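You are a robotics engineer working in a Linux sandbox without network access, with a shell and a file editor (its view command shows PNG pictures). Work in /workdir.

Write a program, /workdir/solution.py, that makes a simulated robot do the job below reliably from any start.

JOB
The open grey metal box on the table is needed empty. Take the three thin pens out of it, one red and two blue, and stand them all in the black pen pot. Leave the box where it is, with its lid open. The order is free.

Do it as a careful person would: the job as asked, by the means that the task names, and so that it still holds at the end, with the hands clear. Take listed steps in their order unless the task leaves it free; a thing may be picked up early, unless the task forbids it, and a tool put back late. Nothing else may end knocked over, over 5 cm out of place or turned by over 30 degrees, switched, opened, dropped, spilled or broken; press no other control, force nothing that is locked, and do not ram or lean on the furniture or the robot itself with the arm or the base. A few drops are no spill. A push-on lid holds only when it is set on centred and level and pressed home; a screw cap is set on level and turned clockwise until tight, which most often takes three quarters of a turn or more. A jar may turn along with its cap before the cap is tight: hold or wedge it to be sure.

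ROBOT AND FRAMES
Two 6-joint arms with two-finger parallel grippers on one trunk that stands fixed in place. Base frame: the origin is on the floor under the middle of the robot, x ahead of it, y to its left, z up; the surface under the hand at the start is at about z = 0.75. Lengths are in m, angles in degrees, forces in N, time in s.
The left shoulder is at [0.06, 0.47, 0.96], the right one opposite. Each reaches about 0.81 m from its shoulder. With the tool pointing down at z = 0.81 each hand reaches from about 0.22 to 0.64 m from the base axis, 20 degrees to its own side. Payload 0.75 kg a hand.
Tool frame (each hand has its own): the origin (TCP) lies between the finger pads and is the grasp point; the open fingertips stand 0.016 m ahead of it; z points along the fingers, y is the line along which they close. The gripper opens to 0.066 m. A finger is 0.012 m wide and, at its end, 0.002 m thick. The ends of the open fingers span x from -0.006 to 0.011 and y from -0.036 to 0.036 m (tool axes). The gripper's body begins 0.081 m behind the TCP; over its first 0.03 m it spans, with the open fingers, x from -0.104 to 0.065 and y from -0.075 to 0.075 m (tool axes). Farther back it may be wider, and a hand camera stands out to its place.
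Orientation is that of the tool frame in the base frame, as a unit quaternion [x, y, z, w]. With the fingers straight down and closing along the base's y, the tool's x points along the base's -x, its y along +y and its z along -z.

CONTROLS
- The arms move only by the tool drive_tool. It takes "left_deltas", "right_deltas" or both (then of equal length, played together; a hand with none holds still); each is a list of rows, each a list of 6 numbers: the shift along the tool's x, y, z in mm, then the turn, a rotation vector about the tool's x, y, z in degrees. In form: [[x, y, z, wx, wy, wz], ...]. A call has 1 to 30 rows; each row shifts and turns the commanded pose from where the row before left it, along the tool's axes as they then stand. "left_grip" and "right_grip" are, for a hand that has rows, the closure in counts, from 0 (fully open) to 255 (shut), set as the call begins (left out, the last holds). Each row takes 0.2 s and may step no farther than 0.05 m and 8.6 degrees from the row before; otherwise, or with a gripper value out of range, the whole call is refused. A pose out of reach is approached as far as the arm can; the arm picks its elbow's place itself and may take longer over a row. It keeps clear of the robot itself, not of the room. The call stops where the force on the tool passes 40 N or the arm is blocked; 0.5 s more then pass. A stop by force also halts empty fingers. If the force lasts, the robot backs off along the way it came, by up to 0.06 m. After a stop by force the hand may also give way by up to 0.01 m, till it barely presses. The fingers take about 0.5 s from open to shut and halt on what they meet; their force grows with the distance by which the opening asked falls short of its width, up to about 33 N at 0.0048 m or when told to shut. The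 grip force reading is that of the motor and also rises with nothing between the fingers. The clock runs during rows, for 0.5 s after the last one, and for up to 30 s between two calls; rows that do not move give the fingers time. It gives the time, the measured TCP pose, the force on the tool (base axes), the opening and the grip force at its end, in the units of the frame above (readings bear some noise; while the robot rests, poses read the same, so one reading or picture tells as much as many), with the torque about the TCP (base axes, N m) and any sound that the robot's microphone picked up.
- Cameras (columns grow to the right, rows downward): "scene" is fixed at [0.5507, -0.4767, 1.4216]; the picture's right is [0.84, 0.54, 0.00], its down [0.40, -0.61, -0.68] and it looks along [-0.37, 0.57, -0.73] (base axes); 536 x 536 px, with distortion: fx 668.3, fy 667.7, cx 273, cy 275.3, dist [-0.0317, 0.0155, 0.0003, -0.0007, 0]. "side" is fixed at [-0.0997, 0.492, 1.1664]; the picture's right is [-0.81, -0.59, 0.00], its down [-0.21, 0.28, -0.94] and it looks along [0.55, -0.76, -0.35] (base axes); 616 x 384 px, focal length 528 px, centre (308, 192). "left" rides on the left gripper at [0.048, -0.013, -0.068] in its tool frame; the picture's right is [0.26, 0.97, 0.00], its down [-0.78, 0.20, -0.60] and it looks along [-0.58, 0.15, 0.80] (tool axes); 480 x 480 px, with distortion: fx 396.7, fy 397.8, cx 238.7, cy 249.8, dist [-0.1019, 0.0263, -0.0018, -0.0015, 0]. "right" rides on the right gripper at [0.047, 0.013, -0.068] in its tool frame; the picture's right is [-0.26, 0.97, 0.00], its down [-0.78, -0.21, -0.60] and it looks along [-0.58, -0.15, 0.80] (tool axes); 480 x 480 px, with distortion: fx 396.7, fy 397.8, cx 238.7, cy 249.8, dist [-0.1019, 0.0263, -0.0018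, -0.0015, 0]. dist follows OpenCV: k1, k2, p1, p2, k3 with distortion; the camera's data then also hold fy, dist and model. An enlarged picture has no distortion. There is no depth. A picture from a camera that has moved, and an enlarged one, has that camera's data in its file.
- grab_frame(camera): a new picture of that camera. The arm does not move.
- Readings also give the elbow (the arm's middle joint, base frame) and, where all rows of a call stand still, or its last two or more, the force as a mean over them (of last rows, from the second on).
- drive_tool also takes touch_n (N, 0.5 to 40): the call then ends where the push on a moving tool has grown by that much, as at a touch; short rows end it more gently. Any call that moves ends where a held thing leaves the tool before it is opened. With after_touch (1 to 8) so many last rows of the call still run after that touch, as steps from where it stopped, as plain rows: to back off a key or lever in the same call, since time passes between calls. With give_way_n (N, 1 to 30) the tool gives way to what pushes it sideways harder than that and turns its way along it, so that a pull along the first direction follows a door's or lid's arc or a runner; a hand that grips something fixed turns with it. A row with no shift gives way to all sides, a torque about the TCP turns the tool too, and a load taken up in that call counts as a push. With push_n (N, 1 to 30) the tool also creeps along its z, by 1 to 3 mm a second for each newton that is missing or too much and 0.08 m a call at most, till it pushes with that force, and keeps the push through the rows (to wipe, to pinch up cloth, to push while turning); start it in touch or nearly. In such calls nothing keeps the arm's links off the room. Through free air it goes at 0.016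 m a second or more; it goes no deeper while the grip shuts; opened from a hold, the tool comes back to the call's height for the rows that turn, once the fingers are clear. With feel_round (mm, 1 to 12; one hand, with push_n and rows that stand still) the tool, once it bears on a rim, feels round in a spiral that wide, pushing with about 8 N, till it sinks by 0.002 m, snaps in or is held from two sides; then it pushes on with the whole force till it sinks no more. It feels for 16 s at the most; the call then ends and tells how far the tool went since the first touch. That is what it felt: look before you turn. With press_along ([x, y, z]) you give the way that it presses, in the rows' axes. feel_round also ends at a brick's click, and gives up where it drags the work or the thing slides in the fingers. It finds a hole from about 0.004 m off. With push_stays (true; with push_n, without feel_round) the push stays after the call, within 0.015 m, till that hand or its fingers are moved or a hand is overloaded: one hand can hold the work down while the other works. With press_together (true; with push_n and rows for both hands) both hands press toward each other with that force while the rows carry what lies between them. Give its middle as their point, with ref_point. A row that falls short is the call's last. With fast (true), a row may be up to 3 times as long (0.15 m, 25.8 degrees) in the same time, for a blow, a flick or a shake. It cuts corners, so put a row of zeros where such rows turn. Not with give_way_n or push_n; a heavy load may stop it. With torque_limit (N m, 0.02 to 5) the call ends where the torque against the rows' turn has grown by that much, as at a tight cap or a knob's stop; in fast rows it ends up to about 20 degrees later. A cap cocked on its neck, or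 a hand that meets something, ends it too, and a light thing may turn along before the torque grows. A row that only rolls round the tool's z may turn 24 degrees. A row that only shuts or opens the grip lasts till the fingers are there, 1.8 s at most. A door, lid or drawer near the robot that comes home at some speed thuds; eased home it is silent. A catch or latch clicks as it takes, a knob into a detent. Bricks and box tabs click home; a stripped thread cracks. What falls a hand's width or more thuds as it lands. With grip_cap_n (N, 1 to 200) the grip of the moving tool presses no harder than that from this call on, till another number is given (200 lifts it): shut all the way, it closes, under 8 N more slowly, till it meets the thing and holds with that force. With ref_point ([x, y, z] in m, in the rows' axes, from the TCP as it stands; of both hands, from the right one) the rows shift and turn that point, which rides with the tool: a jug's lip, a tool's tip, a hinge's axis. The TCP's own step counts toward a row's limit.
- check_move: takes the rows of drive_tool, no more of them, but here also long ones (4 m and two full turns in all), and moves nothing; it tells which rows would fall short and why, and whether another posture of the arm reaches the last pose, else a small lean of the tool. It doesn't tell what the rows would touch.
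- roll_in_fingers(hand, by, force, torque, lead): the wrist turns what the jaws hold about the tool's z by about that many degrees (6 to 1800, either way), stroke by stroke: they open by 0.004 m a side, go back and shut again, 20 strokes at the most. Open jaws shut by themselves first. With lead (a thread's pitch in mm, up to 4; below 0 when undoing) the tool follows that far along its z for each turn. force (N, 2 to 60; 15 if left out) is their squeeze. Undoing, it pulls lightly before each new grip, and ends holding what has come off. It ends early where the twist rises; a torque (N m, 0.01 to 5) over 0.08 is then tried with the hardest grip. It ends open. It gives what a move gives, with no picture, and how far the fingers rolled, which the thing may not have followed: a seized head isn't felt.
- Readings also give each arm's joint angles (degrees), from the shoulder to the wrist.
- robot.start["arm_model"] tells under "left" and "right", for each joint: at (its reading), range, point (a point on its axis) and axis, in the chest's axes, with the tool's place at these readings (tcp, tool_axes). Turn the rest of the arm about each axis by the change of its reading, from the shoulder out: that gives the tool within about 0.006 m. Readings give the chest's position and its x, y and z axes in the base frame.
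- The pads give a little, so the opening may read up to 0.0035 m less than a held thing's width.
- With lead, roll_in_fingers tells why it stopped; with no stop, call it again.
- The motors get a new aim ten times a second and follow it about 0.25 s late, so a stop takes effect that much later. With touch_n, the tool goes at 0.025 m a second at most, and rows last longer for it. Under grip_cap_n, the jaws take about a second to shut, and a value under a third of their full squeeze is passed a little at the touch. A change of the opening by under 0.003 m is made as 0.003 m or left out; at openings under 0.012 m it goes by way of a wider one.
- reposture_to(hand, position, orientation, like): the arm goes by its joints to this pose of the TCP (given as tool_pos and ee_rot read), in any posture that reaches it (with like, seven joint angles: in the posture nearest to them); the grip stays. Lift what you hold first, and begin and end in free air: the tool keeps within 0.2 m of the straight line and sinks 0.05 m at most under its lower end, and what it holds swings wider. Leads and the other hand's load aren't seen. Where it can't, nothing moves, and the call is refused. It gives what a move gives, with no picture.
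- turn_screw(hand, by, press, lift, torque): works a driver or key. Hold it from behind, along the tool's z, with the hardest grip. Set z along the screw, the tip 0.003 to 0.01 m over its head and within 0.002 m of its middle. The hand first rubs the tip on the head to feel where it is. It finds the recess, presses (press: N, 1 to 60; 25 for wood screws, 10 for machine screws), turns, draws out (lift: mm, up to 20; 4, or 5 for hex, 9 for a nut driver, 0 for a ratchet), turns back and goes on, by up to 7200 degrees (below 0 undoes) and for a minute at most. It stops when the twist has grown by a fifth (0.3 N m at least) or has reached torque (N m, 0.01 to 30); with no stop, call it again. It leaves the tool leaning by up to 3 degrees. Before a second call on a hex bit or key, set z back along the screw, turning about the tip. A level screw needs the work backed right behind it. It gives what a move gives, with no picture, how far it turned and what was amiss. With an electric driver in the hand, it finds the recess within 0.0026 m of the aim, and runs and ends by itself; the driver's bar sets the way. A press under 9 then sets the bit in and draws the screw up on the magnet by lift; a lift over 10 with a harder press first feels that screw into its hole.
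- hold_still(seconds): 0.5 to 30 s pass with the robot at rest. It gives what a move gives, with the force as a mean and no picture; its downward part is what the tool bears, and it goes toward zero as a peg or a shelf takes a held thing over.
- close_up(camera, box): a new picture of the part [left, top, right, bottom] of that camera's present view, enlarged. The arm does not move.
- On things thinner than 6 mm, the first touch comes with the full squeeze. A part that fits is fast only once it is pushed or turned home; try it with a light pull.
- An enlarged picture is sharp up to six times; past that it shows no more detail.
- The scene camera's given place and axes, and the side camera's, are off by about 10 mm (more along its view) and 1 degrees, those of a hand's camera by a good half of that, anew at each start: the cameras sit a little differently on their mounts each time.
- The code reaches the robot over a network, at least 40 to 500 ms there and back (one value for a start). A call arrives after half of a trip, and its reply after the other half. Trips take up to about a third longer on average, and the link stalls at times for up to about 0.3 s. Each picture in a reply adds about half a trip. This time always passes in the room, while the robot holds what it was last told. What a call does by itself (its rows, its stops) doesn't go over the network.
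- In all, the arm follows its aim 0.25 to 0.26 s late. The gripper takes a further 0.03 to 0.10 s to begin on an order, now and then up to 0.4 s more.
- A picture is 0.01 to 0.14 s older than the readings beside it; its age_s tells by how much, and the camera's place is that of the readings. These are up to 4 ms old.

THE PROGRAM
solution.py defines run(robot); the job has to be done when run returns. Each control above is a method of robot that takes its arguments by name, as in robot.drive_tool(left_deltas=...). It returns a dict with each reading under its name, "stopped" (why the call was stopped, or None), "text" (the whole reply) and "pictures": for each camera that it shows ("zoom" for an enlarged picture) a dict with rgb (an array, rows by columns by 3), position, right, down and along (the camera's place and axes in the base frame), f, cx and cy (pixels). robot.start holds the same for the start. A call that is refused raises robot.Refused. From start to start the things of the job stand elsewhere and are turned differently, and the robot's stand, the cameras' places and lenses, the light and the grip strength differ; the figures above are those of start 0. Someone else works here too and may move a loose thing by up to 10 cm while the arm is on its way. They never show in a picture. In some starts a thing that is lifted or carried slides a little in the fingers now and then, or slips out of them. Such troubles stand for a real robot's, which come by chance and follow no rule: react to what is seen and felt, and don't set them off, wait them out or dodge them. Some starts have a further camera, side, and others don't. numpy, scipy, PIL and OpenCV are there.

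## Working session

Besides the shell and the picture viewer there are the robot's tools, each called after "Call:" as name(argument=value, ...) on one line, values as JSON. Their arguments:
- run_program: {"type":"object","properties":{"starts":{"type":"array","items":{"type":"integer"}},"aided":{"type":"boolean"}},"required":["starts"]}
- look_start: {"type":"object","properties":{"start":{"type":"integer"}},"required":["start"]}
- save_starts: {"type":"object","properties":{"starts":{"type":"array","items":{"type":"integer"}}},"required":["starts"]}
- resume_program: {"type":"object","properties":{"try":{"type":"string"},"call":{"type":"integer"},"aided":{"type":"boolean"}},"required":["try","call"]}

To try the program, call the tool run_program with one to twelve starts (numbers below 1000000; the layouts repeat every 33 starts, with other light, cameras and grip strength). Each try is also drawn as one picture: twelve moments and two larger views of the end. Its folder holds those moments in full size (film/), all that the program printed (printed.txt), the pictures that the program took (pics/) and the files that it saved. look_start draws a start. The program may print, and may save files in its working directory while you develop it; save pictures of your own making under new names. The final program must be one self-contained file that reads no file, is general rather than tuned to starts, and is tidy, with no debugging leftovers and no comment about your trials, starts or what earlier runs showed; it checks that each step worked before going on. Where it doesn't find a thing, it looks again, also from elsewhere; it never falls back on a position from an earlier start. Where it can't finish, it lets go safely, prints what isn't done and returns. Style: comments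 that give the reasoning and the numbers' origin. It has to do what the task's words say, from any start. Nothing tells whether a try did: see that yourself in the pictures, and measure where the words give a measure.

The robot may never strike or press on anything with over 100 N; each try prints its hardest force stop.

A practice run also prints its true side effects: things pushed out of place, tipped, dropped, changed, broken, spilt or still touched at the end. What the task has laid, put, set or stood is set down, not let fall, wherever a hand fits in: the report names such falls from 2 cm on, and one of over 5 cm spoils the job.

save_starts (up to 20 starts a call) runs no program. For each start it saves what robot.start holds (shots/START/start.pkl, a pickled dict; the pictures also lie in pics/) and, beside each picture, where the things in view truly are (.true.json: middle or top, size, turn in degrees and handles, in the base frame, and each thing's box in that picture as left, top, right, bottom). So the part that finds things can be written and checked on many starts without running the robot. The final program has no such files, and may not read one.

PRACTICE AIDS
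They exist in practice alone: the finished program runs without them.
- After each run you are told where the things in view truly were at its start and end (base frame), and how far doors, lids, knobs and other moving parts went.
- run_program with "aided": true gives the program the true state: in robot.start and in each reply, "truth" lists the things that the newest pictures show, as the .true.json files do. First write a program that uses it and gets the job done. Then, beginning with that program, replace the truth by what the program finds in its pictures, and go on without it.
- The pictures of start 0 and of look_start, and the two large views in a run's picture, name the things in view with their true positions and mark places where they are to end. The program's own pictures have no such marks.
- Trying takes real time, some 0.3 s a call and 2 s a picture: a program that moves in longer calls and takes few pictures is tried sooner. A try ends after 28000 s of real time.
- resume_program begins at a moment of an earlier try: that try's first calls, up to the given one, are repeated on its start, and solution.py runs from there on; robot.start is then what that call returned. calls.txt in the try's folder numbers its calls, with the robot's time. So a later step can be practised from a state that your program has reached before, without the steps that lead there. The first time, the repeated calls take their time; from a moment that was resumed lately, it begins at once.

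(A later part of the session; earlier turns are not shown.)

```bash
cd /workdir && sed -n 330,760p solution.py
```

```text
        return max(map(self.refine, draws), key=lambda match: match.score)

    def trace(self, draw):
        """Work out which edges show in this state."""
        state = self.mean + self.root @ draw
        self.outline = self.shape(to_local(state[6:], self.view.true_pose(state[:6])[0]), state[6:])

    def pixels(self, draws, ahead=0.0):
        return self.view.pixels(self.mean + draws @ self.root.T,
                                self.outline.points + ahead * self.outline.along)

    def place(self, draws):
        """The outline's pixels and outward normals."""
        at = self.pixels(draws)
        step = self.pixels(draws, 1e-4) - at
        return at, unit(np.stack([-step[..., 1], step[..., 0]], -1) + 1e-12)

    def motion(self, draw):
        """How the outline's pixels shift with each part of a draw."""
        return (self.pixels(draw + 1e-3 * np.eye(12)) - self.pixels(draw)) / 1e-3

    def score(self, found, at, draws):
        # Support under 0.3 comes by chance and counts against a fit. Neighbouring points are far
        # from independent, so each counts for half only.
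        return 0.5 * ((found - 0.3) * lookup(self.view.open, at)).sum(-1) - 0.5 * (draws ** 2).sum(-1)

    def search(self, samples):
        """Random draws, the best first."""
        kinds, blur = self.outline.kinds, self.blur
        # Only those directions of the state are searched that shift the outline visibly.
        motion = self.motion(np.zeros(12)).reshape(12, -1)
        variance, directions = np.linalg.eigh(motion @ motion.T / len(kinds))
        shift = np.sqrt(np.maximum(variance, 1e-9))
        random, draws = np.random.default_rng(0), np.zeros((1, 12))
        # Each round scatters less (in units of the blur) about the best so far, on narrower edges.
        for count, scatter, width in ((samples, np.inf, 4.0), (2000, 4, 2.4), (1000, 2, 1.2)):
            size = np.minimum(1.4, scatter * blur / shift) * (shift > blur)
            noise = (random.normal(size=(count, 12)) * size) @ directions.T
            draws = np.resize(draws[:40], (count, 12)) + noise
            at, normal = self.place(draws)
            heading = np.round(np.arctan2(normal[..., 1], normal[..., 0]) * 8 / np.pi) % 16
            found = np.zeros(heading.shape)
            for kind in set(kinds):
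                chosen = kinds == kind
                found[:, chosen] = map_coordinates(
                    self.view.nearby(kind, blur, width * blur),
                    [heading[:, chosen], at[:, chosen, 1] / 2, at[:, chosen, 0] / 2], order=0)
            draws = draws[np.argsort(-self.score(found, at, draws))]
        return draws

    def measure(self, draw, reach):
        """For each point: its pixel and normal, how far off its edge lies, and how clear that is."""
        at, normal = self.place(draw)
        offsets = np.linspace(-reach, reach, 25)
        probes = at[:, None] + offsets[:, None] * normal[:, None]
        strength = np.zeros(probes.shape[:2])
        for kind in set(self.outline.kinds):
            chosen = self.outline.kinds == kind
            slopes = [lookup(layer, probes[chosen], 1) for layer in self.view.slopes(kind, self.blur)]
            strength[chosen] = response(slopes, normal[chosen, :1], normal[chosen, 1:])
        peaks = (strength > np.roll(strength, 1, 1)) & (strength >= np.roll(strength, -1, 1))
        peaks[:, [0, -1]] = False
        nearness = np.exp(-(offsets / reach) ** 2)
        merit = peaks * lookup(self.view.open, probes) * support(strength / 2) * nearness
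        best = merit.argmax(1)
        return at, normal, offsets[best], support(strength[np.arange(len(at)), best]) * merit.any(1)

    def refine(self, draw):
        """Least squares onto the nearest edges, which are sought within less and less reach."""
        self.trace(draw)
        for reach in np.array([5, 4, 3, 2, 1.5]) * self.blur:
            _, normal, offset, found = self.measure(draw, reach)
            jacobian = (self.motion(draw) * normal).sum(-1).T
            step = np.zeros(12)
            for _ in range(4):  # Cauchy weights keep stray edges from pulling the fit
                weight = found ** 2 / (self.blur ** 2 + 3 * (offset - jacobian @ step) ** 2)
                information = jacobian.T @ (weight[:, None] * jacobian) + np.eye(12)
                step = np.linalg.solve(information, jacobian.T @ (weight * offset) - draw)
            draw = draw + step
        at, _, _, found = self.measure(draw, 1.2 * self.blur)
        return Match(self.score(found, at, draw), found.sum() / max(lookup(self.view.open, at).sum(), 1),
                     self.mean + self.root @ draw, self.root @ np.linalg.solve(information, self.root.T))


def behind_box(points, eye):
    """Which points the box hides from the eye, both given in the box's frame."""
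    steps = np.arange(0.008, 0.25, 0.003)
    rays = points[:, None] + unit(eye - points)[:, None] * steps[:, None]
    return ((box_distance(rays) < 0.0005) & (steps < np.linalg.norm(eye - points, axis=1)[:, None])).any(1)


def finger_edges(gap, side):
    """A finger's two tip corners and the directions in which its edges run back (tool axes)."""
    return (np.array([0.0096, side * (gap / 2 + 0.0002), 0.0170]), np.array([0.187, side * 0.478, -1]),
            np.array([-0.0005, side * (gap / 2 - 0.0001), 0.0161]), np.array([-0.369, side * 0.104, -1]))


def finger_outline(eye, gap):
    outline = Outline(eye)
    for side in (1, -1):
        front, front_edge, back, back_edge = finger_edges(gap, side)
        outline.line('dark step', front + 0.002 * front_edge, front + 0.03 * front_edge, 14, X + side * Y)
        outline.line('dark step', back + 0.002 * back_edge, back + 0.04 * back_edge, 14, -X - side * Y)
        outline.line('dark step', 0.85 * front + 0.15 * back, 0.15 * front + 0.85 * back, 10, Z)
    return outline


def box_outline(eye):
    outline = Outline(eye)
    for out, run in ((X, Y), (-X, Y), (Y, X), (-Y, X)):
        far, half = abs(out[:2]) @ BOX_HALF, run * (run[:2] @ BOX_HALF - 0.014)  # corners are round
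        count = round(np.linalg.norm(half) / 0.005)
        outside = eye @ out > far
        # The rim is a light line. Grey meets wood at the foot of a near wall and the rim of a far one.
        edges = [('light line', far - 0.0025, BOX_RIM),
                 ('grey step', far - 0.0013, 0.005 if outside else BOX_RIM)]
        if not outside:
            edges.append(('light line', far - 0.008, 0.0078))  # the glint where floor meets wall
        for kind, offset, height in edges:
            middle = out * offset + Z * height
            outline.line(kind, middle - half, middle + half, count, out - Z * outside)
    for out in (Y, -Y):  # the sides of the lid
        foot = HINGE + out * BOX_HALF[1]
        ends = 0.014 * LID_UP, (LID_LENGTH - 0.014) * LID_UP
        outline.line('light line', *(foot - 0.002 * out + end for end in ends), 10, out)
        foot = foot - 0.0015 * out + LID_BACK * (LID_DEPTH - 0.005) * (eye @ out > BOX_HALF[1])
        outline.line('grey step', *(foot + end for end in ends), 10, out)
    return outline.without(behind_box(outline.points, eye))


def pot_outline(eye):
    outline = Outline(eye, detail=0.002)  # blurs the mesh, and makes a line of the rim's band
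    out = turn(Z, np.arange(48) * 2 * np.pi / 48) @ X
    along = np.cross(Z, out)
    outline.add('dark line', out * (POT_RADIUS - 0.0008) + Z * (POT_RIM - 0.0043), along, out)
    # The foot is a solid band: its outline runs below on the near side and above on the far one.
    height = np.where(out @ eye < POT_RADIUS, 0.0096, 0.001)
    outline.add('dark step', out * POT_RADIUS + Z * height[:, None], along, out)
    level = unit(eye * [1, 1, 0])
    count = int(10 * unit(eye) @ level) + 1  # the flanks look shorter from above
    for side in (1, -1):
        out = turn(Z, side * np.arccos(min(POT_RADIUS / np.hypot(*eye[:2]), 1))) @ level
        flank = out * (POT_RADIUS - 0.0008)
        outline.line('dark step', flank + 0.02 * Z, flank + 0.08 * Z, count, out)
    return outline


def pen_outline(eye, colour):
    outline = Outline(eye)
    facing = unit(eye * [0, 1, 1])
    across = np.cross(X, facing)
    # The flanks of the coloured barrel and of the black grip, short of their rounded ends.
    flanks = ((colour + ' step', BARREL_START + 0.008, BARREL_END - 0.003, 16),
              ('dark step', BARREL_END + 0.005, GRIP_END - 0.005, 7))
    for out, (kind, start, end, count) in itertools.product((across, -across), flanks):
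        edge = out * PEN_RADIUS * 0.97
        outline.line(kind, edge + X * start, edge + X * end, count, out)
    # Only the marks across the pen tell how far along it lies, so they get many points.
    angle = np.linspace(-0.5, 0.5, 7)[:, None]
    arc = PEN_RADIUS * (facing * np.cos(angle) + across * np.sin(angle))
    for kind, place in ((colour + ' step', BARREL_END), (colour + ' gap', RING), ('dark step', GRIP_END)):
        outline.add(kind, arc + X * place, np.cross(X, unit(arc)), X)
    return outline


# ---------------------------------------------------------------------------- moving

class Trouble(Exception):
    """A step did not work; the job goes on from a fresh look at the table."""


# Links as in arm_model, with the arm straight up. Joints: waist, shoulder, elbow, roll, pitch, roll.
UPPER_ARM, FOREARM, WRIST_TO_TCP = np.array([0.0596, 0.0, 0.3]), 0.3, 0.2
# Inside the joints' ranges, and away from a straight wrist (where the rolls whirl) and
# a straight elbow (where joint friction reads as a force of 40 N and stops the arm).
JOINT_LOW = np.array([-120, -100, 40, -170, 10, -172]) * DEG
JOINT_HIGH = np.array([120, 66, 170, 170, 123, 172]) * DEG
# How far the command has to lead each joint to overcome its friction, going down and going up.
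# These are typical values; each move corrects them.
FRICTION_LEAD = np.array([[-0.3, -1.8, -0.8, -0.5, -0.5, -0.5], [0.3, 0.9, 0.8, 0.5, 0.5, 0.5]]) * DEG
FULL_GAP = 0.066
# A pen weighs 0.1 N. Only the fingertips get round it, and a hard squeeze there can shoot it out.
GRIP_FORCE = 10


class Arm:
    """One arm, steered joint by joint through Cartesian rows. All poses here are as read."""

    def __init__(self, robot, side):
        self.robot, self.side = robot, side
        start = robot.start
        self.shoulder = np.add(start['chest position'], start['arm_model'][side]['point'][1])
        self.leads, self.lead = FRICTION_LEAD.copy(), np.zeros(6)
        self.read(start)
        self.command = self.tool

    def read(self, reply):
        self.tool = frame(np.array(reply[self.side + '_tool_pos']),
                          Rotation.from_quat(reply[self.side + '_ee_rot']).as_matrix())
        self.joints = self.inverse(self.tool)
        self.gap, self.force = reply[self.side + '_finger_gap'], reply[self.side + '_force']

    def forward(self, joints):
        """The tool's frames and the elbow's places."""
        waist, shoulder, elbow, roll, pitch, spin = np.moveaxis(joints, -1, 0)
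        upper = turn(Z, waist) @ turn(Y, shoulder)
        lower = upper @ turn(Y, elbow)
        axes = lower @ turn(Z, roll) @ turn(Y, pitch) @ turn(Z, spin)
        bend = self.shoulder + upper @ UPPER_ARM
        return frame(bend + FOREARM * lower[..., 2] + WRIST_TO_TCP * axes[..., 2], axes), bend

    def inverse(self, tools):
        """Joint angles, elbow up. Out of reach, the elbow's angle goes on falling below its range."""
        x, y, z = np.moveaxis(tools[..., :3, 3] - WRIST_TO_TCP * tools[..., :3, 2] - self.shoulder, -1, 0)
        upper, kink = np.linalg.norm(UPPER_ARM), np.arctan2(UPPER_ARM[0], UPPER_ARM[2])
        cosine = (x * x + y * y + z * z - upper ** 2 - FOREARM ** 2) / (2 * upper * FOREARM)
        bend = np.arccos(np.clip(cosine, -1, 1)) - np.maximum(cosine - 1, 0)
        waist = np.arctan2(y, x)
        shoulder = np.arctan2(np.hypot(x, y), z) - kink \
            - np.arctan2(FOREARM * np.sin(bend), upper + FOREARM * np.cos(bend))
        wrist = turn(Y, -shoulder - bend - kink) @ turn(Z, -waist) @ tools[..., :3, :3]
        return np.stack([waist, shoulder, bend + kink, np.arctan2(wrist[..., 1, 2], wrist[..., 0, 2]),
                         np.arccos(np.clip(wrist[..., 2, 2], -1, 1)),
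                         np.arctan2(wrist[..., 2, 1], -wrist[..., 2, 0])], -1)

    def follow(self, path, step=0.025, pressing=False):
        """Go through these joint angles. Returns why the robot stopped early, or None."""
        rows, last, run = [], self.joints, np.zeros(6)
        for goal in path:
            change = goal - last
            run = np.where(run * change < 0, 0, run) + change  # since the joint last turned round
            self.lead = np.select([run < -0.15 * DEG, run > 0.15 * DEG], self.leads, self.lead)
            rows += self.rows_to(self.forward(goal + self.lead)[0], step)
            last = goal
        stopped = self.drive(rows + [[0] * 6])  # the last row lets the soft joints come to rest
        if not stopped and not pressing:
            # A joint that was still sliding at the end shows its present friction.
            self.lead = self.inverse(self.command) - self.joints
            sliding = np.array([run < -1.5 * DEG, run > 1.5 * DEG])
            shown = FRICTION_LEAD * np.clip(self.lead / FRICTION_LEAD, 0, 3)
            self.leads = np.where(sliding, shown, self.leads)
        return stopped

    def rows_to(self, tool, step):
        """Equal rows from the commanded pose to a new one, well within a row's 8.6 deg."""
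        shift = tool[:3, 3] - self.command[:3, 3]
        twist = Rotation.from_matrix(self.command[:3, :3].T @ tool[:3, :3]).as_rotvec()
        count = int(max(np.linalg.norm(shift) / step, np.linalg.norm(twist) / (8 * DEG))) + 1
        rows = []
        for index in range(count):
            axes = self.command[:3, :3] @ Rotation.from_rotvec(twist * index / count).as_matrix()
            rows.append(np.r_[shift @ axes * 1000 / count, twist / DEG / count].tolist())
        self.command = tool
        return rows

    def drive(self, rows, **options):
        """Play rows, 30 to a call. Returns why the robot stopped early, or None."""
        for first in range(0, len(rows), 30):
            reply = self.robot.drive_tool(**{self.side + '_deltas': rows[first:first + 30]}, **options)
            self.read(reply)
            if reply['stopped']:
                self.command, self.lead = self.tool, np.zeros(6)
                return reply['stopped']
        return None

    def set_gap(self, gap):
        # Six still rows cover the fingers' 1 s and their late start.
        counts = round(255 * (1 - gap / FULL_GAP))
        self.drive([[0] * 6] * 6, grip_cap_n=GRIP_FORCE, **{self.side + '_grip': counts})


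def joint_margin(joints):
    """How far the joint that is nearest to its limit still is from it."""
    return np.minimum(joints - JOINT_LOW, JOINT_HIGH - joints).min(-1)


def hand_spheres(gap):
    """Centres (tool axes) and radii that cover the hand, with room for errors of aim."""
    spheres = []
    for side in (1, -1):
        front, front_edge, back, back_edge = finger_edges(gap, side)
        for length in (0.0, 0.012, 0.024, 0.036, 0.05, 0.065):
            outer = side * (gap / 2 + 0.002 + min(0.4 * length, 0.019))
            for x, _, z in (front + length * front_edge, back + length * back_edge):
                spheres.append([x, outer, z, 0.003 + 0.05 * length])
        spheres.append([0.004, side * gap / 4, 0.011, 0.004])  # nothing else may come between the fingers
    # The body spans x from -0.104 to 0.065 and y from -0.075 to 0.075, from 0.081 behind the TCP on.
    spheres += [[0, y, -0.10, 0.04] for y in (-0.045, 0, 0.045)]  # the fingers' rail
    spheres += [[0.052, 0, -0.085, 0.03], [0, 0, -0.15, 0.05], [0, 0, -0.2, 0.05]]  # camera, motor, wrist
    spheres += [[-0.082, 0, z, 0.042] for z in (-0.105, -0.125)]  # the housing at the hand's back
    return np.array(spheres)


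def pen_spheres():
    return np.array([[x, 0, 0, PEN_RADIUS] for x in np.linspace(-PEN_HALF, PEN_HALF, 13)])


def hold_frame(tilt, place):
    """The frame of a pen in the tool's, when taken off a flat surface at this place along it.

    The tool leans by the tilt toward the pen's tip, and its lowest corner touches the surface.
    """
    axes = turn(Y, tilt - np.pi)
    along, up = axes[..., 0], axes[..., 2]
    front, _, back, _ = finger_edges(0.0, 0)
    height = np.minimum(up @ front, up @ back) + PEN_RADIUS
    return frame(up * height[..., None] + along * (along @ (front + back) / 2 - place)[..., None], axes)


# ---------------------------------------------------------------------------- planning

# Each thing that a plan is short of costs up to 1, so an easy plan costs less than 2.
AWKWARD, IMPOSSIBLE = 3.0, 100.0
PICK_GAP, RELEASE_GAP = 0.032, 0.024  # a pen is 0.010 thick; the rest is room for errors of aim
PICK_LOOKS = (0.13, 0.06)  # from nearer, the box's wall hides the pen
# To reach a pen at a wall, the hand leans as much as a finger's back slopes, with a gap so narrow
# that the upper fingertip still gets behind the pen. It then sweeps the pen to where it can straighten.
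SWEEP_LEAN, SWEEP_GAP, SWEEP = 27 * DEG, 0.019, 0.035
HOOK_GAP = 0.013  # at this lean it lets the upper fingertip sink to 6 mm, too low to roll over the pen
LIFT = 0.08  # clears the box's rim by 3 cm
HOVER = 0.055  # the tip's height over the pot's rim: a pen upright in the pot stands out by 0.046
REST_LEAN = 35 * DEG  # of a pen that reaches from the pot's wall to the opposite rim
RETREAT = 0.11  # from here the hand's camera sees the whole pot between the open fingers
# The table may stand in a corner. Its walls are no nearer than the ends of the robot's platform
# and the table's depth, and things may stand along the one at the back, a 0.12 m basket among them.
WALL_Y, WALL_X, CLUTTER_X, CLUTTER_TOP = 0.61, 0.80, 0.55, TABLE + 0.13
PLATFORM_X, PLATFORM_TOP = 0.19, 0.835  # the front and the top of what the arms are mounted on
TABLE_FRONT = 0.30  # the table reaches at least this near, since it lies under the hands at rest

# The tool's tilt toward the pen's tip, the place along the pen, and the tool's lean sideways.
GRASP_RANGE = np.array([[0 * DEG, -0.050, -18 * DEG], [35 * DEG, -0.005, 18 * DEG]])
# A pen that is only to be laid elsewhere may be taken in more ways.
ANY_GRASP = np.array([[-35 * DEG, -0.055, -30 * DEG], [40 * DEG, 0.045, 30 * DEG]])
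# The hand's bearing from the pot, the pen's lean away from the hand and sideways, and the tip's place.
STAND_RANGE = np.array([[-1.7 * np.pi, 0 * DEG, -25 * DEG, -0.026, -0.026],
                        [1.7 * np.pi, 28 * DEG, 25 * DEG, 0.026, 0.026]])
# Place and heading of a pen that is laid down, and the leans of the laying and the taking tool.
LAY_RANGE = np.array([[TABLE_FRONT + PEN_HALF, -0.25, -110 * DEG, -18 * DEG, -15 * DEG],
                      [CLUTTER_X, 0.25, 110 * DEG, 18 * DEG, 15 * DEG]])


def optimise(cost, bounds, count=2000):
    """Minimise a cost of many candidates at once by narrowing random search."""
    random = np.random.default_rng(0)
    low, high = np.array(bounds)
    candidates = random.uniform(low, high, (2 * count, len(low)))
    for scatter in (0.15, 0.1, 0.06, 0.03, 0.015):
        best = candidates[np.argsort(cost(candidates))[:20]]
        noise = random.normal(size=(count // 2, len(low))) * scatter * (high - low)
        candidates = np.r_[best, np.clip(np.resize(best, noise.shape) + noise, low, high)]
    costs = cost(candidates)
    return candidates[costs.argmin()], costs.min()


def cheapest(plans):
    """Of tuples whose second part is a cost."""
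    return min(plans, key=lambda plan: plan[1])


def strain(room, ample):
    """Cost of having little room: 0 if it is ample, 1 if there is none, impossible below that."""
    return np.maximum(1 - room / ample, 0) ** 2 + IMPOSSIBLE * (room < 0)


def table_grid(xs, ys):
    return np.array(list(itertools.product(xs, ys, [TABLE])))


def surface_tool(pen, hold, lean):
    """The tool's frame at a pen that lies on a surface."""
    return pen @ frame(np.zeros(3), turn(X, lean)) @ np.linalg.inv(hold)


def way_out(tool):
    """Tool frames that lead away from a pen in the pot, rising so that no finger drags the rim."""
    return [shifted(backed_off(tool, distance), 0.015 * Z) for distance in (0.01, RETREAT)]


def leaning_pen(bearing, lean):
    """The frame (from the pot's origin) of a pen that leans toward a bearing, across the pot's middle."""
    axes = turn(Z, bearing) @ turn(Y, np.pi / 2 + lean)
    beyond = PEN_HALF - (POT_RIM - POT_FLOOR) / 2 / np.cos(lean)  # from the pot's middle to the pen's
    return frame((POT_RIM + POT_FLOOR) / 2 * Z - beyond[..., None] * axes[..., 0], axes)


class Planner:
    """Chooses poses that the arms reach with room to spare. All poses here are true ones."""

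    def __init__(self, belief):
        self.belief = belief
        self.lying = {}  # name in the belief: colour
        self.standing = []  # colour and frame (from the pot's origin) of each pen put into the pot
        self.seen_in_pot = Counter()  # the colours that showed there at the last look
        self.blocked = []  # bearings from which the hand did not get a pen down into the pot

    def missing(self):
        return PENS - self.seen_in_pot

    def room(self, points, radii):
        """The least distance of spheres from the box, the pot, the robot's platform and clutter."""
        x, y, z = np.moveaxis(points, -1, 0)
        distances = [block_distance((x, -1, PLATFORM_X), (z, -1, PLATFORM_TOP)), WALL_Y - abs(y), WALL_X - x]
        if 'box' in self.belief and 'pot' in self.belief:
            in_box, from_pot = to_local(self.belief['box'], points), points - self.belief['pot'][:3]
            # Where the box, the pot or a pen was seen, and just round it, there is no clutter.
            free = [block_distance((x, CLUTTER_X, 9), (z, -1, CLUTTER_TOP)),
                    (BOX_HALF + 0.03 - abs(in_box[..., :2])).min(-1),
                    2 * POT_RADIUS - np.hypot(from_pot[..., 0], from_pot[..., 1])]
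            free += [PEN_HALF - np.hypot(x - pen[0, 3], y - pen[1, 3]) for pen in self.lying_frames()]
            distances += [box_distance(in_box), pot_distance(from_pot), np.max(free, 0)]
        else:
            distances.append(z - (TABLE + 0.24))  # as tall as the lid, wherever that may be
        return (np.min(distances, 0) - radii).min(-1)

    def arm_room(self, arm, joints, spheres):
        """The room round hand and forearm. Of the hand, only the fingers may reach the table."""
        tools, elbows = arm.forward(joints)
        points = carried(tools, spheres[:, :3])
        wrists = backed_off(tools, WRIST_TO_TCP)[..., :3, 3]
        forearm = np.stack([share * elbows + (1 - share) * wrists for share in (0.2, 0.4)], -2)
        over_table = (points[..., 2] - spheres[:, 3] - TABLE)[..., spheres[:, 2] < -0.06].min(-1)
        return np.min([self.room(points, spheres[:, 3]), self.room(forearm, 0.05), over_table], 0)

    def room_from_pens(self, spheres, frames, pens):
        room = np.ones(frames.shape[:-2])
        for pen in pens:
            points = carried(np.linalg.inv(pen) @ frames, spheres[:, :3])
            room = np.minimum(room, (pen_distance(points) - spheres[:, 3]).min(-1))
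        return room

    def standing_frames(self):
```

```bash
cd /workdir && sed -n 760,1220p solution.py
```

```text
    def standing_frames(self):
        return [shifted(pen, self.belief['pot'][:3]) for _, pen in self.standing]

    def lying_frames(self, but=None):
        return [frame_of(self.belief[name]) for name in self.lying if name != but]

    def over_box(self, points, margin=0.0):
        return (abs(to_local(self.belief['box'], points)[..., :2]) < BOX_HALF + margin).all(-1)

    def rest_height(self, points):
        """The height of a pen's axis when it lies at these places: in the box or on the table."""
        return TABLE + PEN_RADIUS + BOX_FLOOR * self.over_box(points)

    def overhang(self, pens):
        """Cost of carrying a pen so near the robot that there may be no table under it."""
        front = min(self.belief['box'][0] - BOX_HALF[0], self.belief['pot'][0] - POT_RADIUS, TABLE_FRONT)
        return np.maximum(front + 0.02 - pens[..., 0, 3], 0) / 0.1

    def course_cost(self, arm, tools, gap, ample):
        """Cost of going straight from each of these tool frames (first axis) to the next."""
        joints = arm.inverse(tools)
        whirl = abs(np.diff(joints, axis=0)).max((0, -1), initial=0)  # a roll would pass its stop
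        # Some degrees are kept in hand, since the true pose differs from the reading.
        return (strain(joint_margin(joints).min(0) - 4 * DEG, 14 * DEG) + IMPOSSIBLE * (whirl > 90 * DEG)
                + strain(self.arm_room(arm, joints, hand_spheres(gap)).min(0), ample))

    def surface_cost(self, arm, pen, hold, lean, others):
        """Cost of taking a pen from a surface, or of laying it there."""
        tool = surface_tool(pen, hold, lean)
        tools = [backed_off(tool, PICK_LOOKS[0]), backed_off(tool, 0.03), tool, shifted(tool, LIFT * Z)]
        from_others = self.room_from_pens(hand_spheres(PICK_GAP), tool, others)
        return (self.course_cost(arm, np.array(tools), PICK_GAP, 0.008)
                + np.minimum(strain(from_others + 0.004, 0.012), AWKWARD)  # a finger may nudge a pen aside
                + 0.5 * (lean / (15 * DEG)) ** 2)  # leaning lifts one finger off the surface

    def grasp_cost(self, arm, name, grasp):
        return self.surface_cost(arm, frame_of(self.belief[name]), hold_frame(grasp[..., 0], grasp[..., 1]),
                                 grasp[..., 2], self.lying_frames(name))

    def stand_pen(self, stand):
        """The frame of a pen that stands on the pot's floor."""
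        bearing, away, sideways, x, y = np.moveaxis(stand, -1, 0)
        axes = turn(Z, bearing) @ turn(X, sideways) @ turn(Y, np.pi / 2 - away)
        tip = self.belief['pot'][:3] + np.stack([x, y, np.full_like(x, POT_FLOOR)], -1)
        return frame(tip - PEN_HALF * axes[..., 0], axes)

    def stand_tools(self, hold, stand):
        """Tool frames over the pot and at the end of the way in."""
        pen = self.stand_pen(stand)
        tool = pen @ np.linalg.inv(hold)
        tip, rim = carried(pen, PEN_HALF * X[None])[..., 0, :], self.belief['pot'][:3] + POT_RIM * Z
        # The tip starts halfway between the pot's middle and its own place, so as to miss the rim.
        return shifted(tool, (rim - tip) * [0.5, 0.5, 1] + HOVER * Z), tool

    def stand_cost(self, arm, hold, stand):
        """Cost of lowering a pen into the pot, letting go and leaving."""
        (hover, tool), others = self.stand_tools(hold, stand), self.standing_frames()
        way_in = np.array([share * hover + (1 - share) * tool for share in (0.8, 0.6, 0.4, 0.2, 0)]) @ hold
        pen, hand = pen_spheres(), hand_spheres(RELEASE_GAP)
        raised, far = way_out(tool)
        near = np.array([tool, raised, backed_off(raised, 0.025)])
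        # Other pens give way to the held one, but a finger on a pen's end would lever it out.
        return (self.course_cost(arm, np.array([hover, tool, far]), RELEASE_GAP, 0.014)
                + strain(self.room(carried(way_in, pen[:, :3]), PEN_RADIUS).min(0) - 0.003, 0.012)
                + 8 * np.maximum(1 - self.room_from_pens(hand, near, others).min(0) / 0.012, 0) ** 2
                + np.maximum(1 - self.room_from_pens(pen, way_in, others).min(0) / 0.010, 0) ** 2
                # A pen that leans falls on to the rim's far side, out of the way of the next one.
                + strain(stand[..., 1], 20 * DEG)
                + sum(3 * np.maximum(np.cos(stand[..., 0] - bearing), 0) ** 8 for bearing in self.blocked))

    def laid_pen(self, lay):
        place = np.stack([lay[..., 0], lay[..., 1], np.zeros_like(lay[..., 0])], -1)
        return frame(place + Z * self.rest_height(place)[..., None], turn(Z, lay[..., 2]))

    def takers(self, arms):
        """For each arm its best hold for standing a pen in the pot, and what that costs."""
        plans = [optimise(lambda each: self.stand_cost(arm, hold_frame(each[:, 0], each[:, 1]), each[:, 2:]),
                          np.c_[GRASP_RANGE[:, :2], STAND_RANGE]) for arm in arms]
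        return [(arm, hold_frame(*best[:2]), cost) for arm, (best, cost) in zip(arms, plans)]

    def lay_cost(self, arm, hold, lay, takers, others):
        """Cost of laying a pen down, and of taking it anew with a hold that suits the pot."""
        pen, spheres = self.laid_pen(lay), pen_spheres()
        then = [self.surface_cost(taker, pen, new_hold, lay[:, 4], others) + cost
                for taker, new_hold, cost in takers]
        return (self.surface_cost(arm, pen, hold, lay[:, 3], others) + np.min(then or [0], 0)
                + strain(self.room(carried(pen, spheres[:, :3]), PEN_RADIUS) - 0.01, 0.02)
                + strain(self.room_from_pens(spheres, pen, others) - 0.02, 0.02))

    def plan_pick(self, arm, name, takers=None):
        """The best grasp for standing the pen in the pot or, given takers, for laying it in their reach."""
        def cost(each):
            hold, rest = hold_frame(each[:, 0], each[:, 1]), each[:, 3:]
            then = (self.lay_cost(arm, hold, rest, takers, self.lying_frames(name)) if takers
                    else self.stand_cost(arm, hold, rest))
            return self.grasp_cost(arm, name, each) + then

        bounds = np.c_[ANY_GRASP, LAY_RANGE] if takers else np.c_[GRASP_RANGE, STAND_RANGE]
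        best, least = optimise(cost, bounds)
        return best[:3], least

    def swept(self, name, grasp, share=1.0):
        """The frame of a pen that is swept toward the side that the hand leans to."""
        pen = frame_of(self.belief[name])
        return shifted(pen, -np.sign(grasp[..., 2:]) * share * SWEEP * pen[:3, 1])

    def plan_sweep(self, arm, name):
        """The best grasp for a pen that lies close beside a wall or another pen."""
        def cost(grasp):
            pen, hold, lean = self.swept(name, grasp), hold_frame(grasp[:, 0], grasp[:, 1]), grasp[:, 2]
            way = np.stack([self.swept(name, grasp, share)[:, :3, 3] for share in (0.25, 0.5, 0.75)], 1)
            return (self.surface_cost(arm, pen, hold, lean, [])
                    + IMPOSSIBLE * (self.room(way, PEN_RADIUS) < 0)
                    + self.surface_cost(arm, pen, hold, lean / 3, self.lying_frames(name))
                    + (grasp[:, 1] / PEN_HALF) ** 2)  # pushed near its middle, the pen turns least

        return cheapest(optimise(cost, np.c_[ANY_GRASP[:, :2], [lean, lean]], 300)
                        for lean in (SWEEP_LEAN, -SWEEP_LEAN))

    def plan_stand(self, arm, hold, near=None):
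        """The best way to stand a held pen in the pot; near an earlier one, if that is given."""
        bounds = STAND_RANGE.copy()
        if near is not None:
            bounds[:, 0] = near[0] - 15 * DEG, near[0] + 15 * DEG
        return optimise(lambda each: self.stand_cost(arm, hold, each), bounds)

    def plan_lay(self, arm, hold, takers):
        """The best way to lay a held pen down, in reach of one of the takers if there are any."""
        return optimise(lambda each: self.lay_cost(arm, hold, each, takers, self.lying_frames()), LAY_RANGE)

    def looking(self, arm, target, aim):
        """Tool frames from which the hand's camera has a point between the open fingers.

        An aim is the camera's place and the hand's turn about the line of sight.
        """
        eye, sight = aim[..., :3], unit(np.array([-0.45, 0, 1]))
        x, y, z = np.moveaxis(target - eye, -1, 0)
        pitch = np.arctan2(np.hypot(x, y), z) - np.arctan2(sight[0], sight[2])
        axes = turn(Z, np.arctan2(y, x)) @ turn(Y, pitch) @ turn(sight, aim[..., 3])
        return frame(eye - axes @ arm.eye, axes)

    def plan_view(self, arm, target):
        """A tool frame from which the hand's camera looks steeply down on a point."""
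        def cost(aims):
            tools, offset = self.looking(arm, target, aims), aims[:, :3] - target
            return (self.course_cost(arm, tools[None], FULL_GAP, 0.05)
                    - 3 * unit(offset)[:, 2] + 3 * offset[:, 2]  # steep and near
                    + 0.1 * np.linalg.norm(arm.inverse(tools) - arm.joints, axis=-1))

        eyes = target + [[-0.25, -0.25, 0.28], [0.25, 0.25, 0.45]]  # the fingers stay clear of the pens
        best, least = optimise(cost, np.c_[eyes, [-np.pi, np.pi]], 500)
        return self.looking(arm, target, best), least

    def plan_park(self, arm, target, eye):
        """A high tool frame on the arm's own side, looking at a point and least blocking a fixed eye."""
        sights = unit(table_grid((0.3, 0.45, 0.6), np.linspace(-0.35, 0.35, 8)) - eye)

        def cost(aims):
            tools = self.looking(arm, target, aims)
            places, elbows = tools[:, :3, 3], arm.forward(arm.inverse(tools))[1]
            chain = [places, backed_off(tools, WRIST_TO_TCP)[:, :3, 3], elbows, arm.shoulder]
            points = np.concatenate([np.linspace(a, b, 4) for a, b in zip(chain, chain[1:])]) - eye
            misses = np.linalg.norm(np.cross(points[:, :, None], sights), axis=-1).min(0)
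            return (self.course_cost(arm, tools[None], FULL_GAP, 0.03)
                    + np.maximum(1 - misses / 0.12, 0).mean(-1)  # off the eye's lines of sight
                    + np.maximum(1 - np.linalg.norm(points, axis=-1).min(0) / 0.2, 0)  # and off the eye
                    + 0.1 * abs(aims[:, 3])
                    + np.maximum(0.4 - abs(places[:, 1]), 0) * 5)  # leaves the table to the other arm

        side = np.sign(arm.shoulder[1])
        bounds = np.sort([[0.2, side * 0.35, 1.1, -1.5], [0.42, side * 0.5, 1.2, 1.5]], 0)
        return self.looking(arm, target, optimise(cost, bounds, 300)[0])

    def plan_route(self, arm, goal, hold):
        """Joint angles from here to a goal, by way of two raised poses, wide of everything."""
        ends, spheres = np.array([arm.joints, goal]), hand_spheres(arm.gap)
        if hold is not None:
            spheres = np.r_[spheres, np.c_[carried(hold, pen_spheres()[::3, :3]), [0.01] * 5]]

        def room_at(joints):
            tools = arm.forward(joints)[0]
            return np.min([self.arm_room(arm, joints, spheres), tools[..., 2, 3] - TABLE - 0.05,
                           self.room_from_pens(spheres, tools, self.standing_frames())], 0)

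        # The ends are given, so only less room than there is at the ends counts against a route.
        least_room = min(room_at(ends).min() - 0.004, 0.012)

        def corners(each):
            ways = [arm.inverse(shifted(arm.forward(end)[0], shift))
                    for end, shift in zip(ends, np.split(each, 2, -1))]
            return np.array(np.broadcast_arrays(ends[0], *ways, ends[1]))

        def cost(each):
            stops = corners(each)
            path = np.concatenate([np.linspace(a, b, n) for a, b, n in zip(stops, stops[1:], (4, 16, 4))])
            tools, room = arm.forward(path)[0], room_at(path)
            total = (10 * strain(room - least_room, 0.03).mean(0) + IMPOSSIBLE * (room.min(0) < least_room)
                     + IMPOSSIBLE * (joint_margin(stops[1:3]).min(0) < joint_margin(ends).min().clip(max=0))
                     + np.linalg.norm(np.diff(stops, axis=0), axis=-1).sum(0)
                     + 3 * np.linalg.norm(np.diff(tools[..., :3, 3], axis=0), axis=-1).sum(0))
            return total if hold is None else total + 3 * self.overhang(tools @ hold).max(0)

        best, least = optimise(cost, [[-0.1, -0.1, 0] * 2, [0.1, 0.1, 0.2] * 2], 160)
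        if least >= IMPOSSIBLE:
            raise Trouble('there is no clear way for the arm')
        stops = corners(best)
        # Steps of at most 4 deg a joint keep the tool's straight rows close to this path.
        return np.concatenate([np.linspace(a, b, int(abs(b - a).max() / (4 * DEG)) + 2)[1:]
                               for a, b in zip(stops, stops[1:])])


# ---------------------------------------------------------------------------- finding things

def spread(x, y, z, roll, pitch, yaw):
    """Standard deviations of a pose, given in mm and deg."""
    return np.array([x / 1000, y / 1000, z / 1000, roll * DEG, pitch * DEG, yaw * DEG])


# The errors of a fixed camera, of a hand and of its camera's mount, as the robot's description gives them.
FIXED_ERROR, HAND_ERROR = spread(9, 9, 9, 1, 1, 1), spread(7, 7, 7, 3.5, 3.5, 3.5)
MOUNT_ERROR, EXACT = spread(6, 4, 7, 0.5, 0.5, 0.5), spread(*[0.01] * 6)
# Between two looks, a thing may be touched by a finger, or moved by someone by up to 0.1 m.
NUDGED, MOVED = spread(4, 4, 0, 0, 0, 1.5), spread(55, 55, 0.5, 0.1, 0.1, 10)
# Between the pads a pen can slide along itself and swivel, but hardly move sideways.
IN_FINGERS = spread(8, 1.5, 3, 0.1, 7, 2.5)
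# Heights of the barrel's two ends when a pen lies across another one or on the box's rim.
PROPS = np.array([[0.015, 0.005], [0.005, 0.015], [0.042, 0.015], [0.015, 0.042], [0.05, 0.05]])

Found = namedtuple('Found', 'match guess sigma')  # a fresh fit, and the pose that it started from


def axes_in(picture):
    return Rotation.from_matrix(np.c_[picture['right'], picture['down'], picture['along']]).as_matrix()


def is_good(match, share=0.55):
    # Things in plain view reach a share of 0.7 to 1; outlines laid on anything else stay under 0.5.
    return match.share > share and match.score > 5


def best_of(finds):
    return max(finds, key=lambda found: found.match.score)


def pen_pose(middle, way):
    return np.r_[middle, 0, -np.arcsin(unit(way)[2]), np.arctan2(way[1], way[0])]


class Eyes:
    """Takes pictures and keeps the belief up to date with them."""

    def __init__(self, robot, table):
        self.robot, self.table, self.belief = robot, table, table.belief
        self.fixed = [name for name in ('scene', 'side') if name in robot.start['pictures']]
        for name in self.fixed:
            self.belief.start(name, 0, FIXED_ERROR)
        for side in ('left', 'right'):
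            self.belief.start(side, 0, HAND_ERROR)

    def grab(self, camera):
        return self.robot.grab_frame(camera=camera)['pictures'][camera]

    def calibrate(self, arm):
        """Find where the hand's camera truly sits, from the outline of the fingers."""
        belief, found = Belief(), 0
        belief.start('mount', 0, MOUNT_ERROR)
        belief.start('fingers', 0, EXACT)
        for gap in (0.03, 0.045, 0.022, 0.038):  # two clear fits at different gaps fix the mount
            arm.set_gap(gap)
            picture = self.grab(arm.side)
            eye = np.array(picture['position'], float)
            view = View(picture, 'mount', eye, axes_in(picture), eye).within(arm.tool)
            match = Matcher(view, lambda eye, _: finger_outline(eye, arm.gap),
                            *belief.pair('mount', 'fingers')[1:]).best(8000)
            if match.share > 0.8:
                belief.absorb('mount', 'fingers', match)
                found += 1
            if found == 2:
                break
        arm.eye, arm.eye_axes = view.true_pose(belief['mount'])

    def fixed_view(self, camera):
        picture = self.grab(camera)
        eye = np.array(picture['position'], float)
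        return View(picture, camera, eye, axes_in(picture), eye)

    def hand_view(self, arm):
        """A picture of the hand's camera, without what the fingers cover."""
        camera = arm.tool @ frame(arm.eye, arm.eye_axes)
        view = View(self.grab(arm.side), arm.side, camera[:3, 3], camera[:3, :3], arm.tool[:3, 3])
        for side in (1, -1):
            front, front_edge, back, back_edge = finger_edges(arm.gap, side)
            corners = [front, back, front + 0.07 * front_edge, back + 0.075 * back_edge,
                       front + 0.07 * front_edge * [1, 0.2, 1]]
            view.cover(view.pixels(np.zeros(12), carried(arm.tool, np.array(corners))))
        return view

    def still_views(self, arms):
        """Views of the fixed cameras and of these parked hands."""
        yield from map(self.fixed_view, self.fixed)
        yield from map(self.hand_view, arms)

    def pixels(self, view, points):
        return view.pixels(np.r_[self.belief[view.camera], np.zeros(6)], points)

    def unhidden(self, outline_of):
        """An outline without the parts that the box hides."""
        def shape(eye, pose):
            outline = outline_of(eye)
            if 'box' not in self.belief:
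                return outline
            in_box = (to_local(self.belief['box'], to_world(pose, each)) for each in (outline.points, eye))
            return outline.without(behind_box(*in_box))
        return shape

    def pen_shape(self, colour):
        return self.unhidden(lambda eye: pen_outline(eye, colour))

    def fit(self, view, name, shape):
        """Look for a thing where it is believed to be."""
        return Matcher(view, shape, *self.belief.pair(view.camera, name)[1:]).best(2500)

    def seek(self, view, shape, guess, sigma, samples=2500):
        """Look for a thing afresh, round a guess of its pose."""
        trial = copy.deepcopy(self.belief)
        trial.start('new', guess, sigma)
        return Found(Matcher(view, shape, *trial.pair(view.camera, 'new')[1:]).best(samples), guess, sigma)

    def adopt(self, view, name, found):
        self.belief.start(name, found.guess, found.sigma)
        self.belief.absorb(view.camera, name, found.match)

    def track(self, view, name, shape, far):
        """Whether a known thing shows where it was or, if far, where it may have been moved to."""
        near = self.fit(view, name, shape)
        if far and near.share < 0.8:
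            moved = self.seek(view, shape, self.belief[name], MOVED, 6000)
            if is_good(moved.match) and moved.match.score > max(near.score + 5, 10):
                self.adopt(view, name, moved)
                return True
        if is_good(near):
            self.belief.absorb(view.camera, name, near)
        return is_good(near)

    def find(self, view, name, far=True):
        """Whether the box or the pot shows. Till it has shown once, it is sought all over the table."""
        shape = self.unhidden(pot_outline) if name == 'pot' else lambda eye, _: box_outline(eye)
        if name in self.belief:
            return self.track(view, name, shape, far)
        places = table_grid((0.35, 0.5), np.arange(-0.3, 0.31, 0.15))  # spans what the arms reach
        places = places[lookup(view.open, self.pixels(view, places)) > 0]
        if not len(places):
            return False
        for yaw in np.array([0, 35, -35, 70, -70] if name == 'box' else [0]) * DEG:
            found = best_of(self.seek(view, shape, np.r_[place, 0, 0, yaw], MOVED, 6000) for place in places)
            # Once more round the result, so that the guess does not pull it aside.
            x, y, *_, turned = found.match.mean[6:]
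            found = self.seek(view, shape, np.array([x, y, TABLE, 0, 0, turned]), MOVED, 6000)
            if is_good(found.match) and found.match.score > 14:  # so wide a search needs more evidence
                self.adopt(view, name, found)
                return True
        return False

    def streaks(self, view, colour):
        """The ends of the streaks of a colour, as they would lie at the height of the box's floor."""
        x, y = np.meshgrid(np.arange(0.15, 0.8, 0.001), np.arange(-0.6, 0.6, 0.001))
        grid = np.stack([x, y, np.full_like(x, TABLE + BOX_FLOOR + PEN_RADIUS)], -1)
        # The pot is left out, with the ends of the pens that lean out of it.
        ring = turn(Z, np.arange(12) * 30 * DEG) @ X
        hull = np.r_[ring * POT_RADIUS, ring * (POT_RADIUS + 0.012) + 0.13 * Z]
        outside_pot = copy.copy(view)
        outside_pot.open = view.open.copy()
        outside_pot.cover(self.pixels(view, self.belief['pot'][:3] + hull))
        mask = lookup(outside_pot.coloured(colour), self.pixels(view, grid))
        mask = cv2.morphologyEx(mask, cv2.MORPH_CLOSE, np.ones((7, 7)))  # bridges the steel ring
        _, labels, stats, _ = cv2.connectedComponentsWithStats(mask)
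        for label in np.flatnonzero((stats[:, 4] > 120) & (stats[:, 4] < 2500)):  # a barrel is 800 square mm
            points = grid[labels == label]
            middle = points.mean(0)
            along = np.linalg.svd(points - middle, full_matrices=False)[2][0]
            reach, width = (points - middle) @ along, np.ptp(points @ np.cross(Z, along))
            # Seen at a slant, a pen covers up to 2.5 times its width.
            if 0.004 < width < 0.025 and 1.5 * width < np.ptp(reach) < 0.14:
                yield middle + np.outer([reach.min(), reach.max()], along)

    def explain(self, view, colour, ends):
        """The pen that best explains a streak: a flat one, or else one that is propped up."""
        eye, shape = view.true_pose(self.belief[view.camera])[0], self.pen_shape(colour)
        level = self.table.rest_height(ends.mean(0))

        def seek(ends, heights, sigma):
            start, end = eye + (ends - eye) * ((level + heights - eye[2]) / (ends[:, 2] - eye[2]))[:, None]
            # A streak that is too short may be any part of the barrel.
            doubt = 12 + 500 * abs(BARREL_END - BARREL_START - np.linalg.norm(end - start))
            middle = (start + end - unit(end - start) * (BARREL_START + BARREL_END)) / 2
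            sigma = sigma + spread(doubt, doubt, 0, 0.1, 0, 7)
            return self.seek(view, shape, pen_pose(middle, end - start), sigma)

        def crosses_wall(found):
            tips = to_world(found.match.mean[6:], PEN_CORNERS * X)
            return self.table.over_box(tips, -0.008).any() and not self.table.over_box(tips, 0.004).all()

        ways = ends, ends[::-1]  # the streak does not tell which end the tip is at
        flat = max((seek(way, np.zeros(2), spread(0, 0, 0.7, 0, 0.5, 0)) for way in ways),
                   key=lambda found: found.match.score - 8 * crosses_wall(found))
        if flat.match.share > 0.8 or not self.table.over_box(ends, 0.08).any():
            return flat
        propped = best_of(seek(way, heights, spread(0, 0, 10, 0, 8, 0)) for way in ways for heights in PROPS)
        return propped if propped.match.score > flat.match.score + 2 else flat

    def lying_pens(self, view, colour):
        pens = []
        for ends in self.streaks(view, colour):
            found = self.explain(view, colour, ends)
            pose = found.match.mean[6:]
            # A pen in the pot also fits poses farther along the line of sight, down into the table.
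            can_lie = (apart(pose[:2], self.belief['pot'][:2]) > POT_RADIUS
                       and to_world(pose, PEN_CORNERS)[:, 2].min() > TABLE - 0.02)
            # A glint may cut one pen's streak in two.
            is_new = all(apart(pose, other.match.mean[6:]) > PEN_RADIUS for other in pens)
            if is_good(found.match, 0.62) and can_lie and is_new:
                pens.append(found)
        return pens

    def find_pens(self, view):
        """Look anew for the pens that are not in the pot."""
        self.table.lying.clear()
        for colour in self.table.missing():
            for number, found in enumerate(self.lying_pens(view, colour)):
                self.table.lying[f'{colour} {number}'] = colour
                self.adopt(view, f'{colour} {number}', found)

    def track_pen(self, view, name):
        """Whether a lying pen shows: where it was, or else as near there as it may have been moved."""
        def shift(found):
            return apart(found.match.mean[6:], self.belief[name])

        colour = self.table.lying[name]
        self.belief.loosen(name, NUDGED)
        match = self.fit(view, name, self.pen_shape(colour))
        if not is_good(match, 0.8):
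            found = min(self.lying_pens(view, colour), key=shift, default=None)
            if found and shift(found) < 0.13:
                if shift(found) > 0.015:  # then the other pens may have moved too
                    self.table.lying = {name: colour}
                self.adopt(view, name, found)
                return True
            if not is_good(match, 0.68):  # a pen that touches another loses one edge
                return False
        self.belief.absorb(view.camera, name, match)
        return True

    def measure_hold(self, view, held):
        """How the pen sits in the fingers now, or None. The pen is then left out of the view."""
        pen = held.arm.tool @ held.hold
        match = Matcher(view.within(pen), lambda eye, _: pen_outline(eye, held.colour), np.zeros(12),
                        np.diag(np.r_[spread(0.5, 0.5, 0.5, 0.1, 0.1, 0.1), IN_FINGERS] ** 2)).best(4000)
        if match.share < 0.7 or match.score < 2:  # the fingers hide much of the pen
            return None
        view.cover(view.pixels(np.zeros(12), carried(pen @ frame_of(match.mean[6:]), PEN_CORNERS)))
        return held.hold @ frame_of(match.mean[6:])
```

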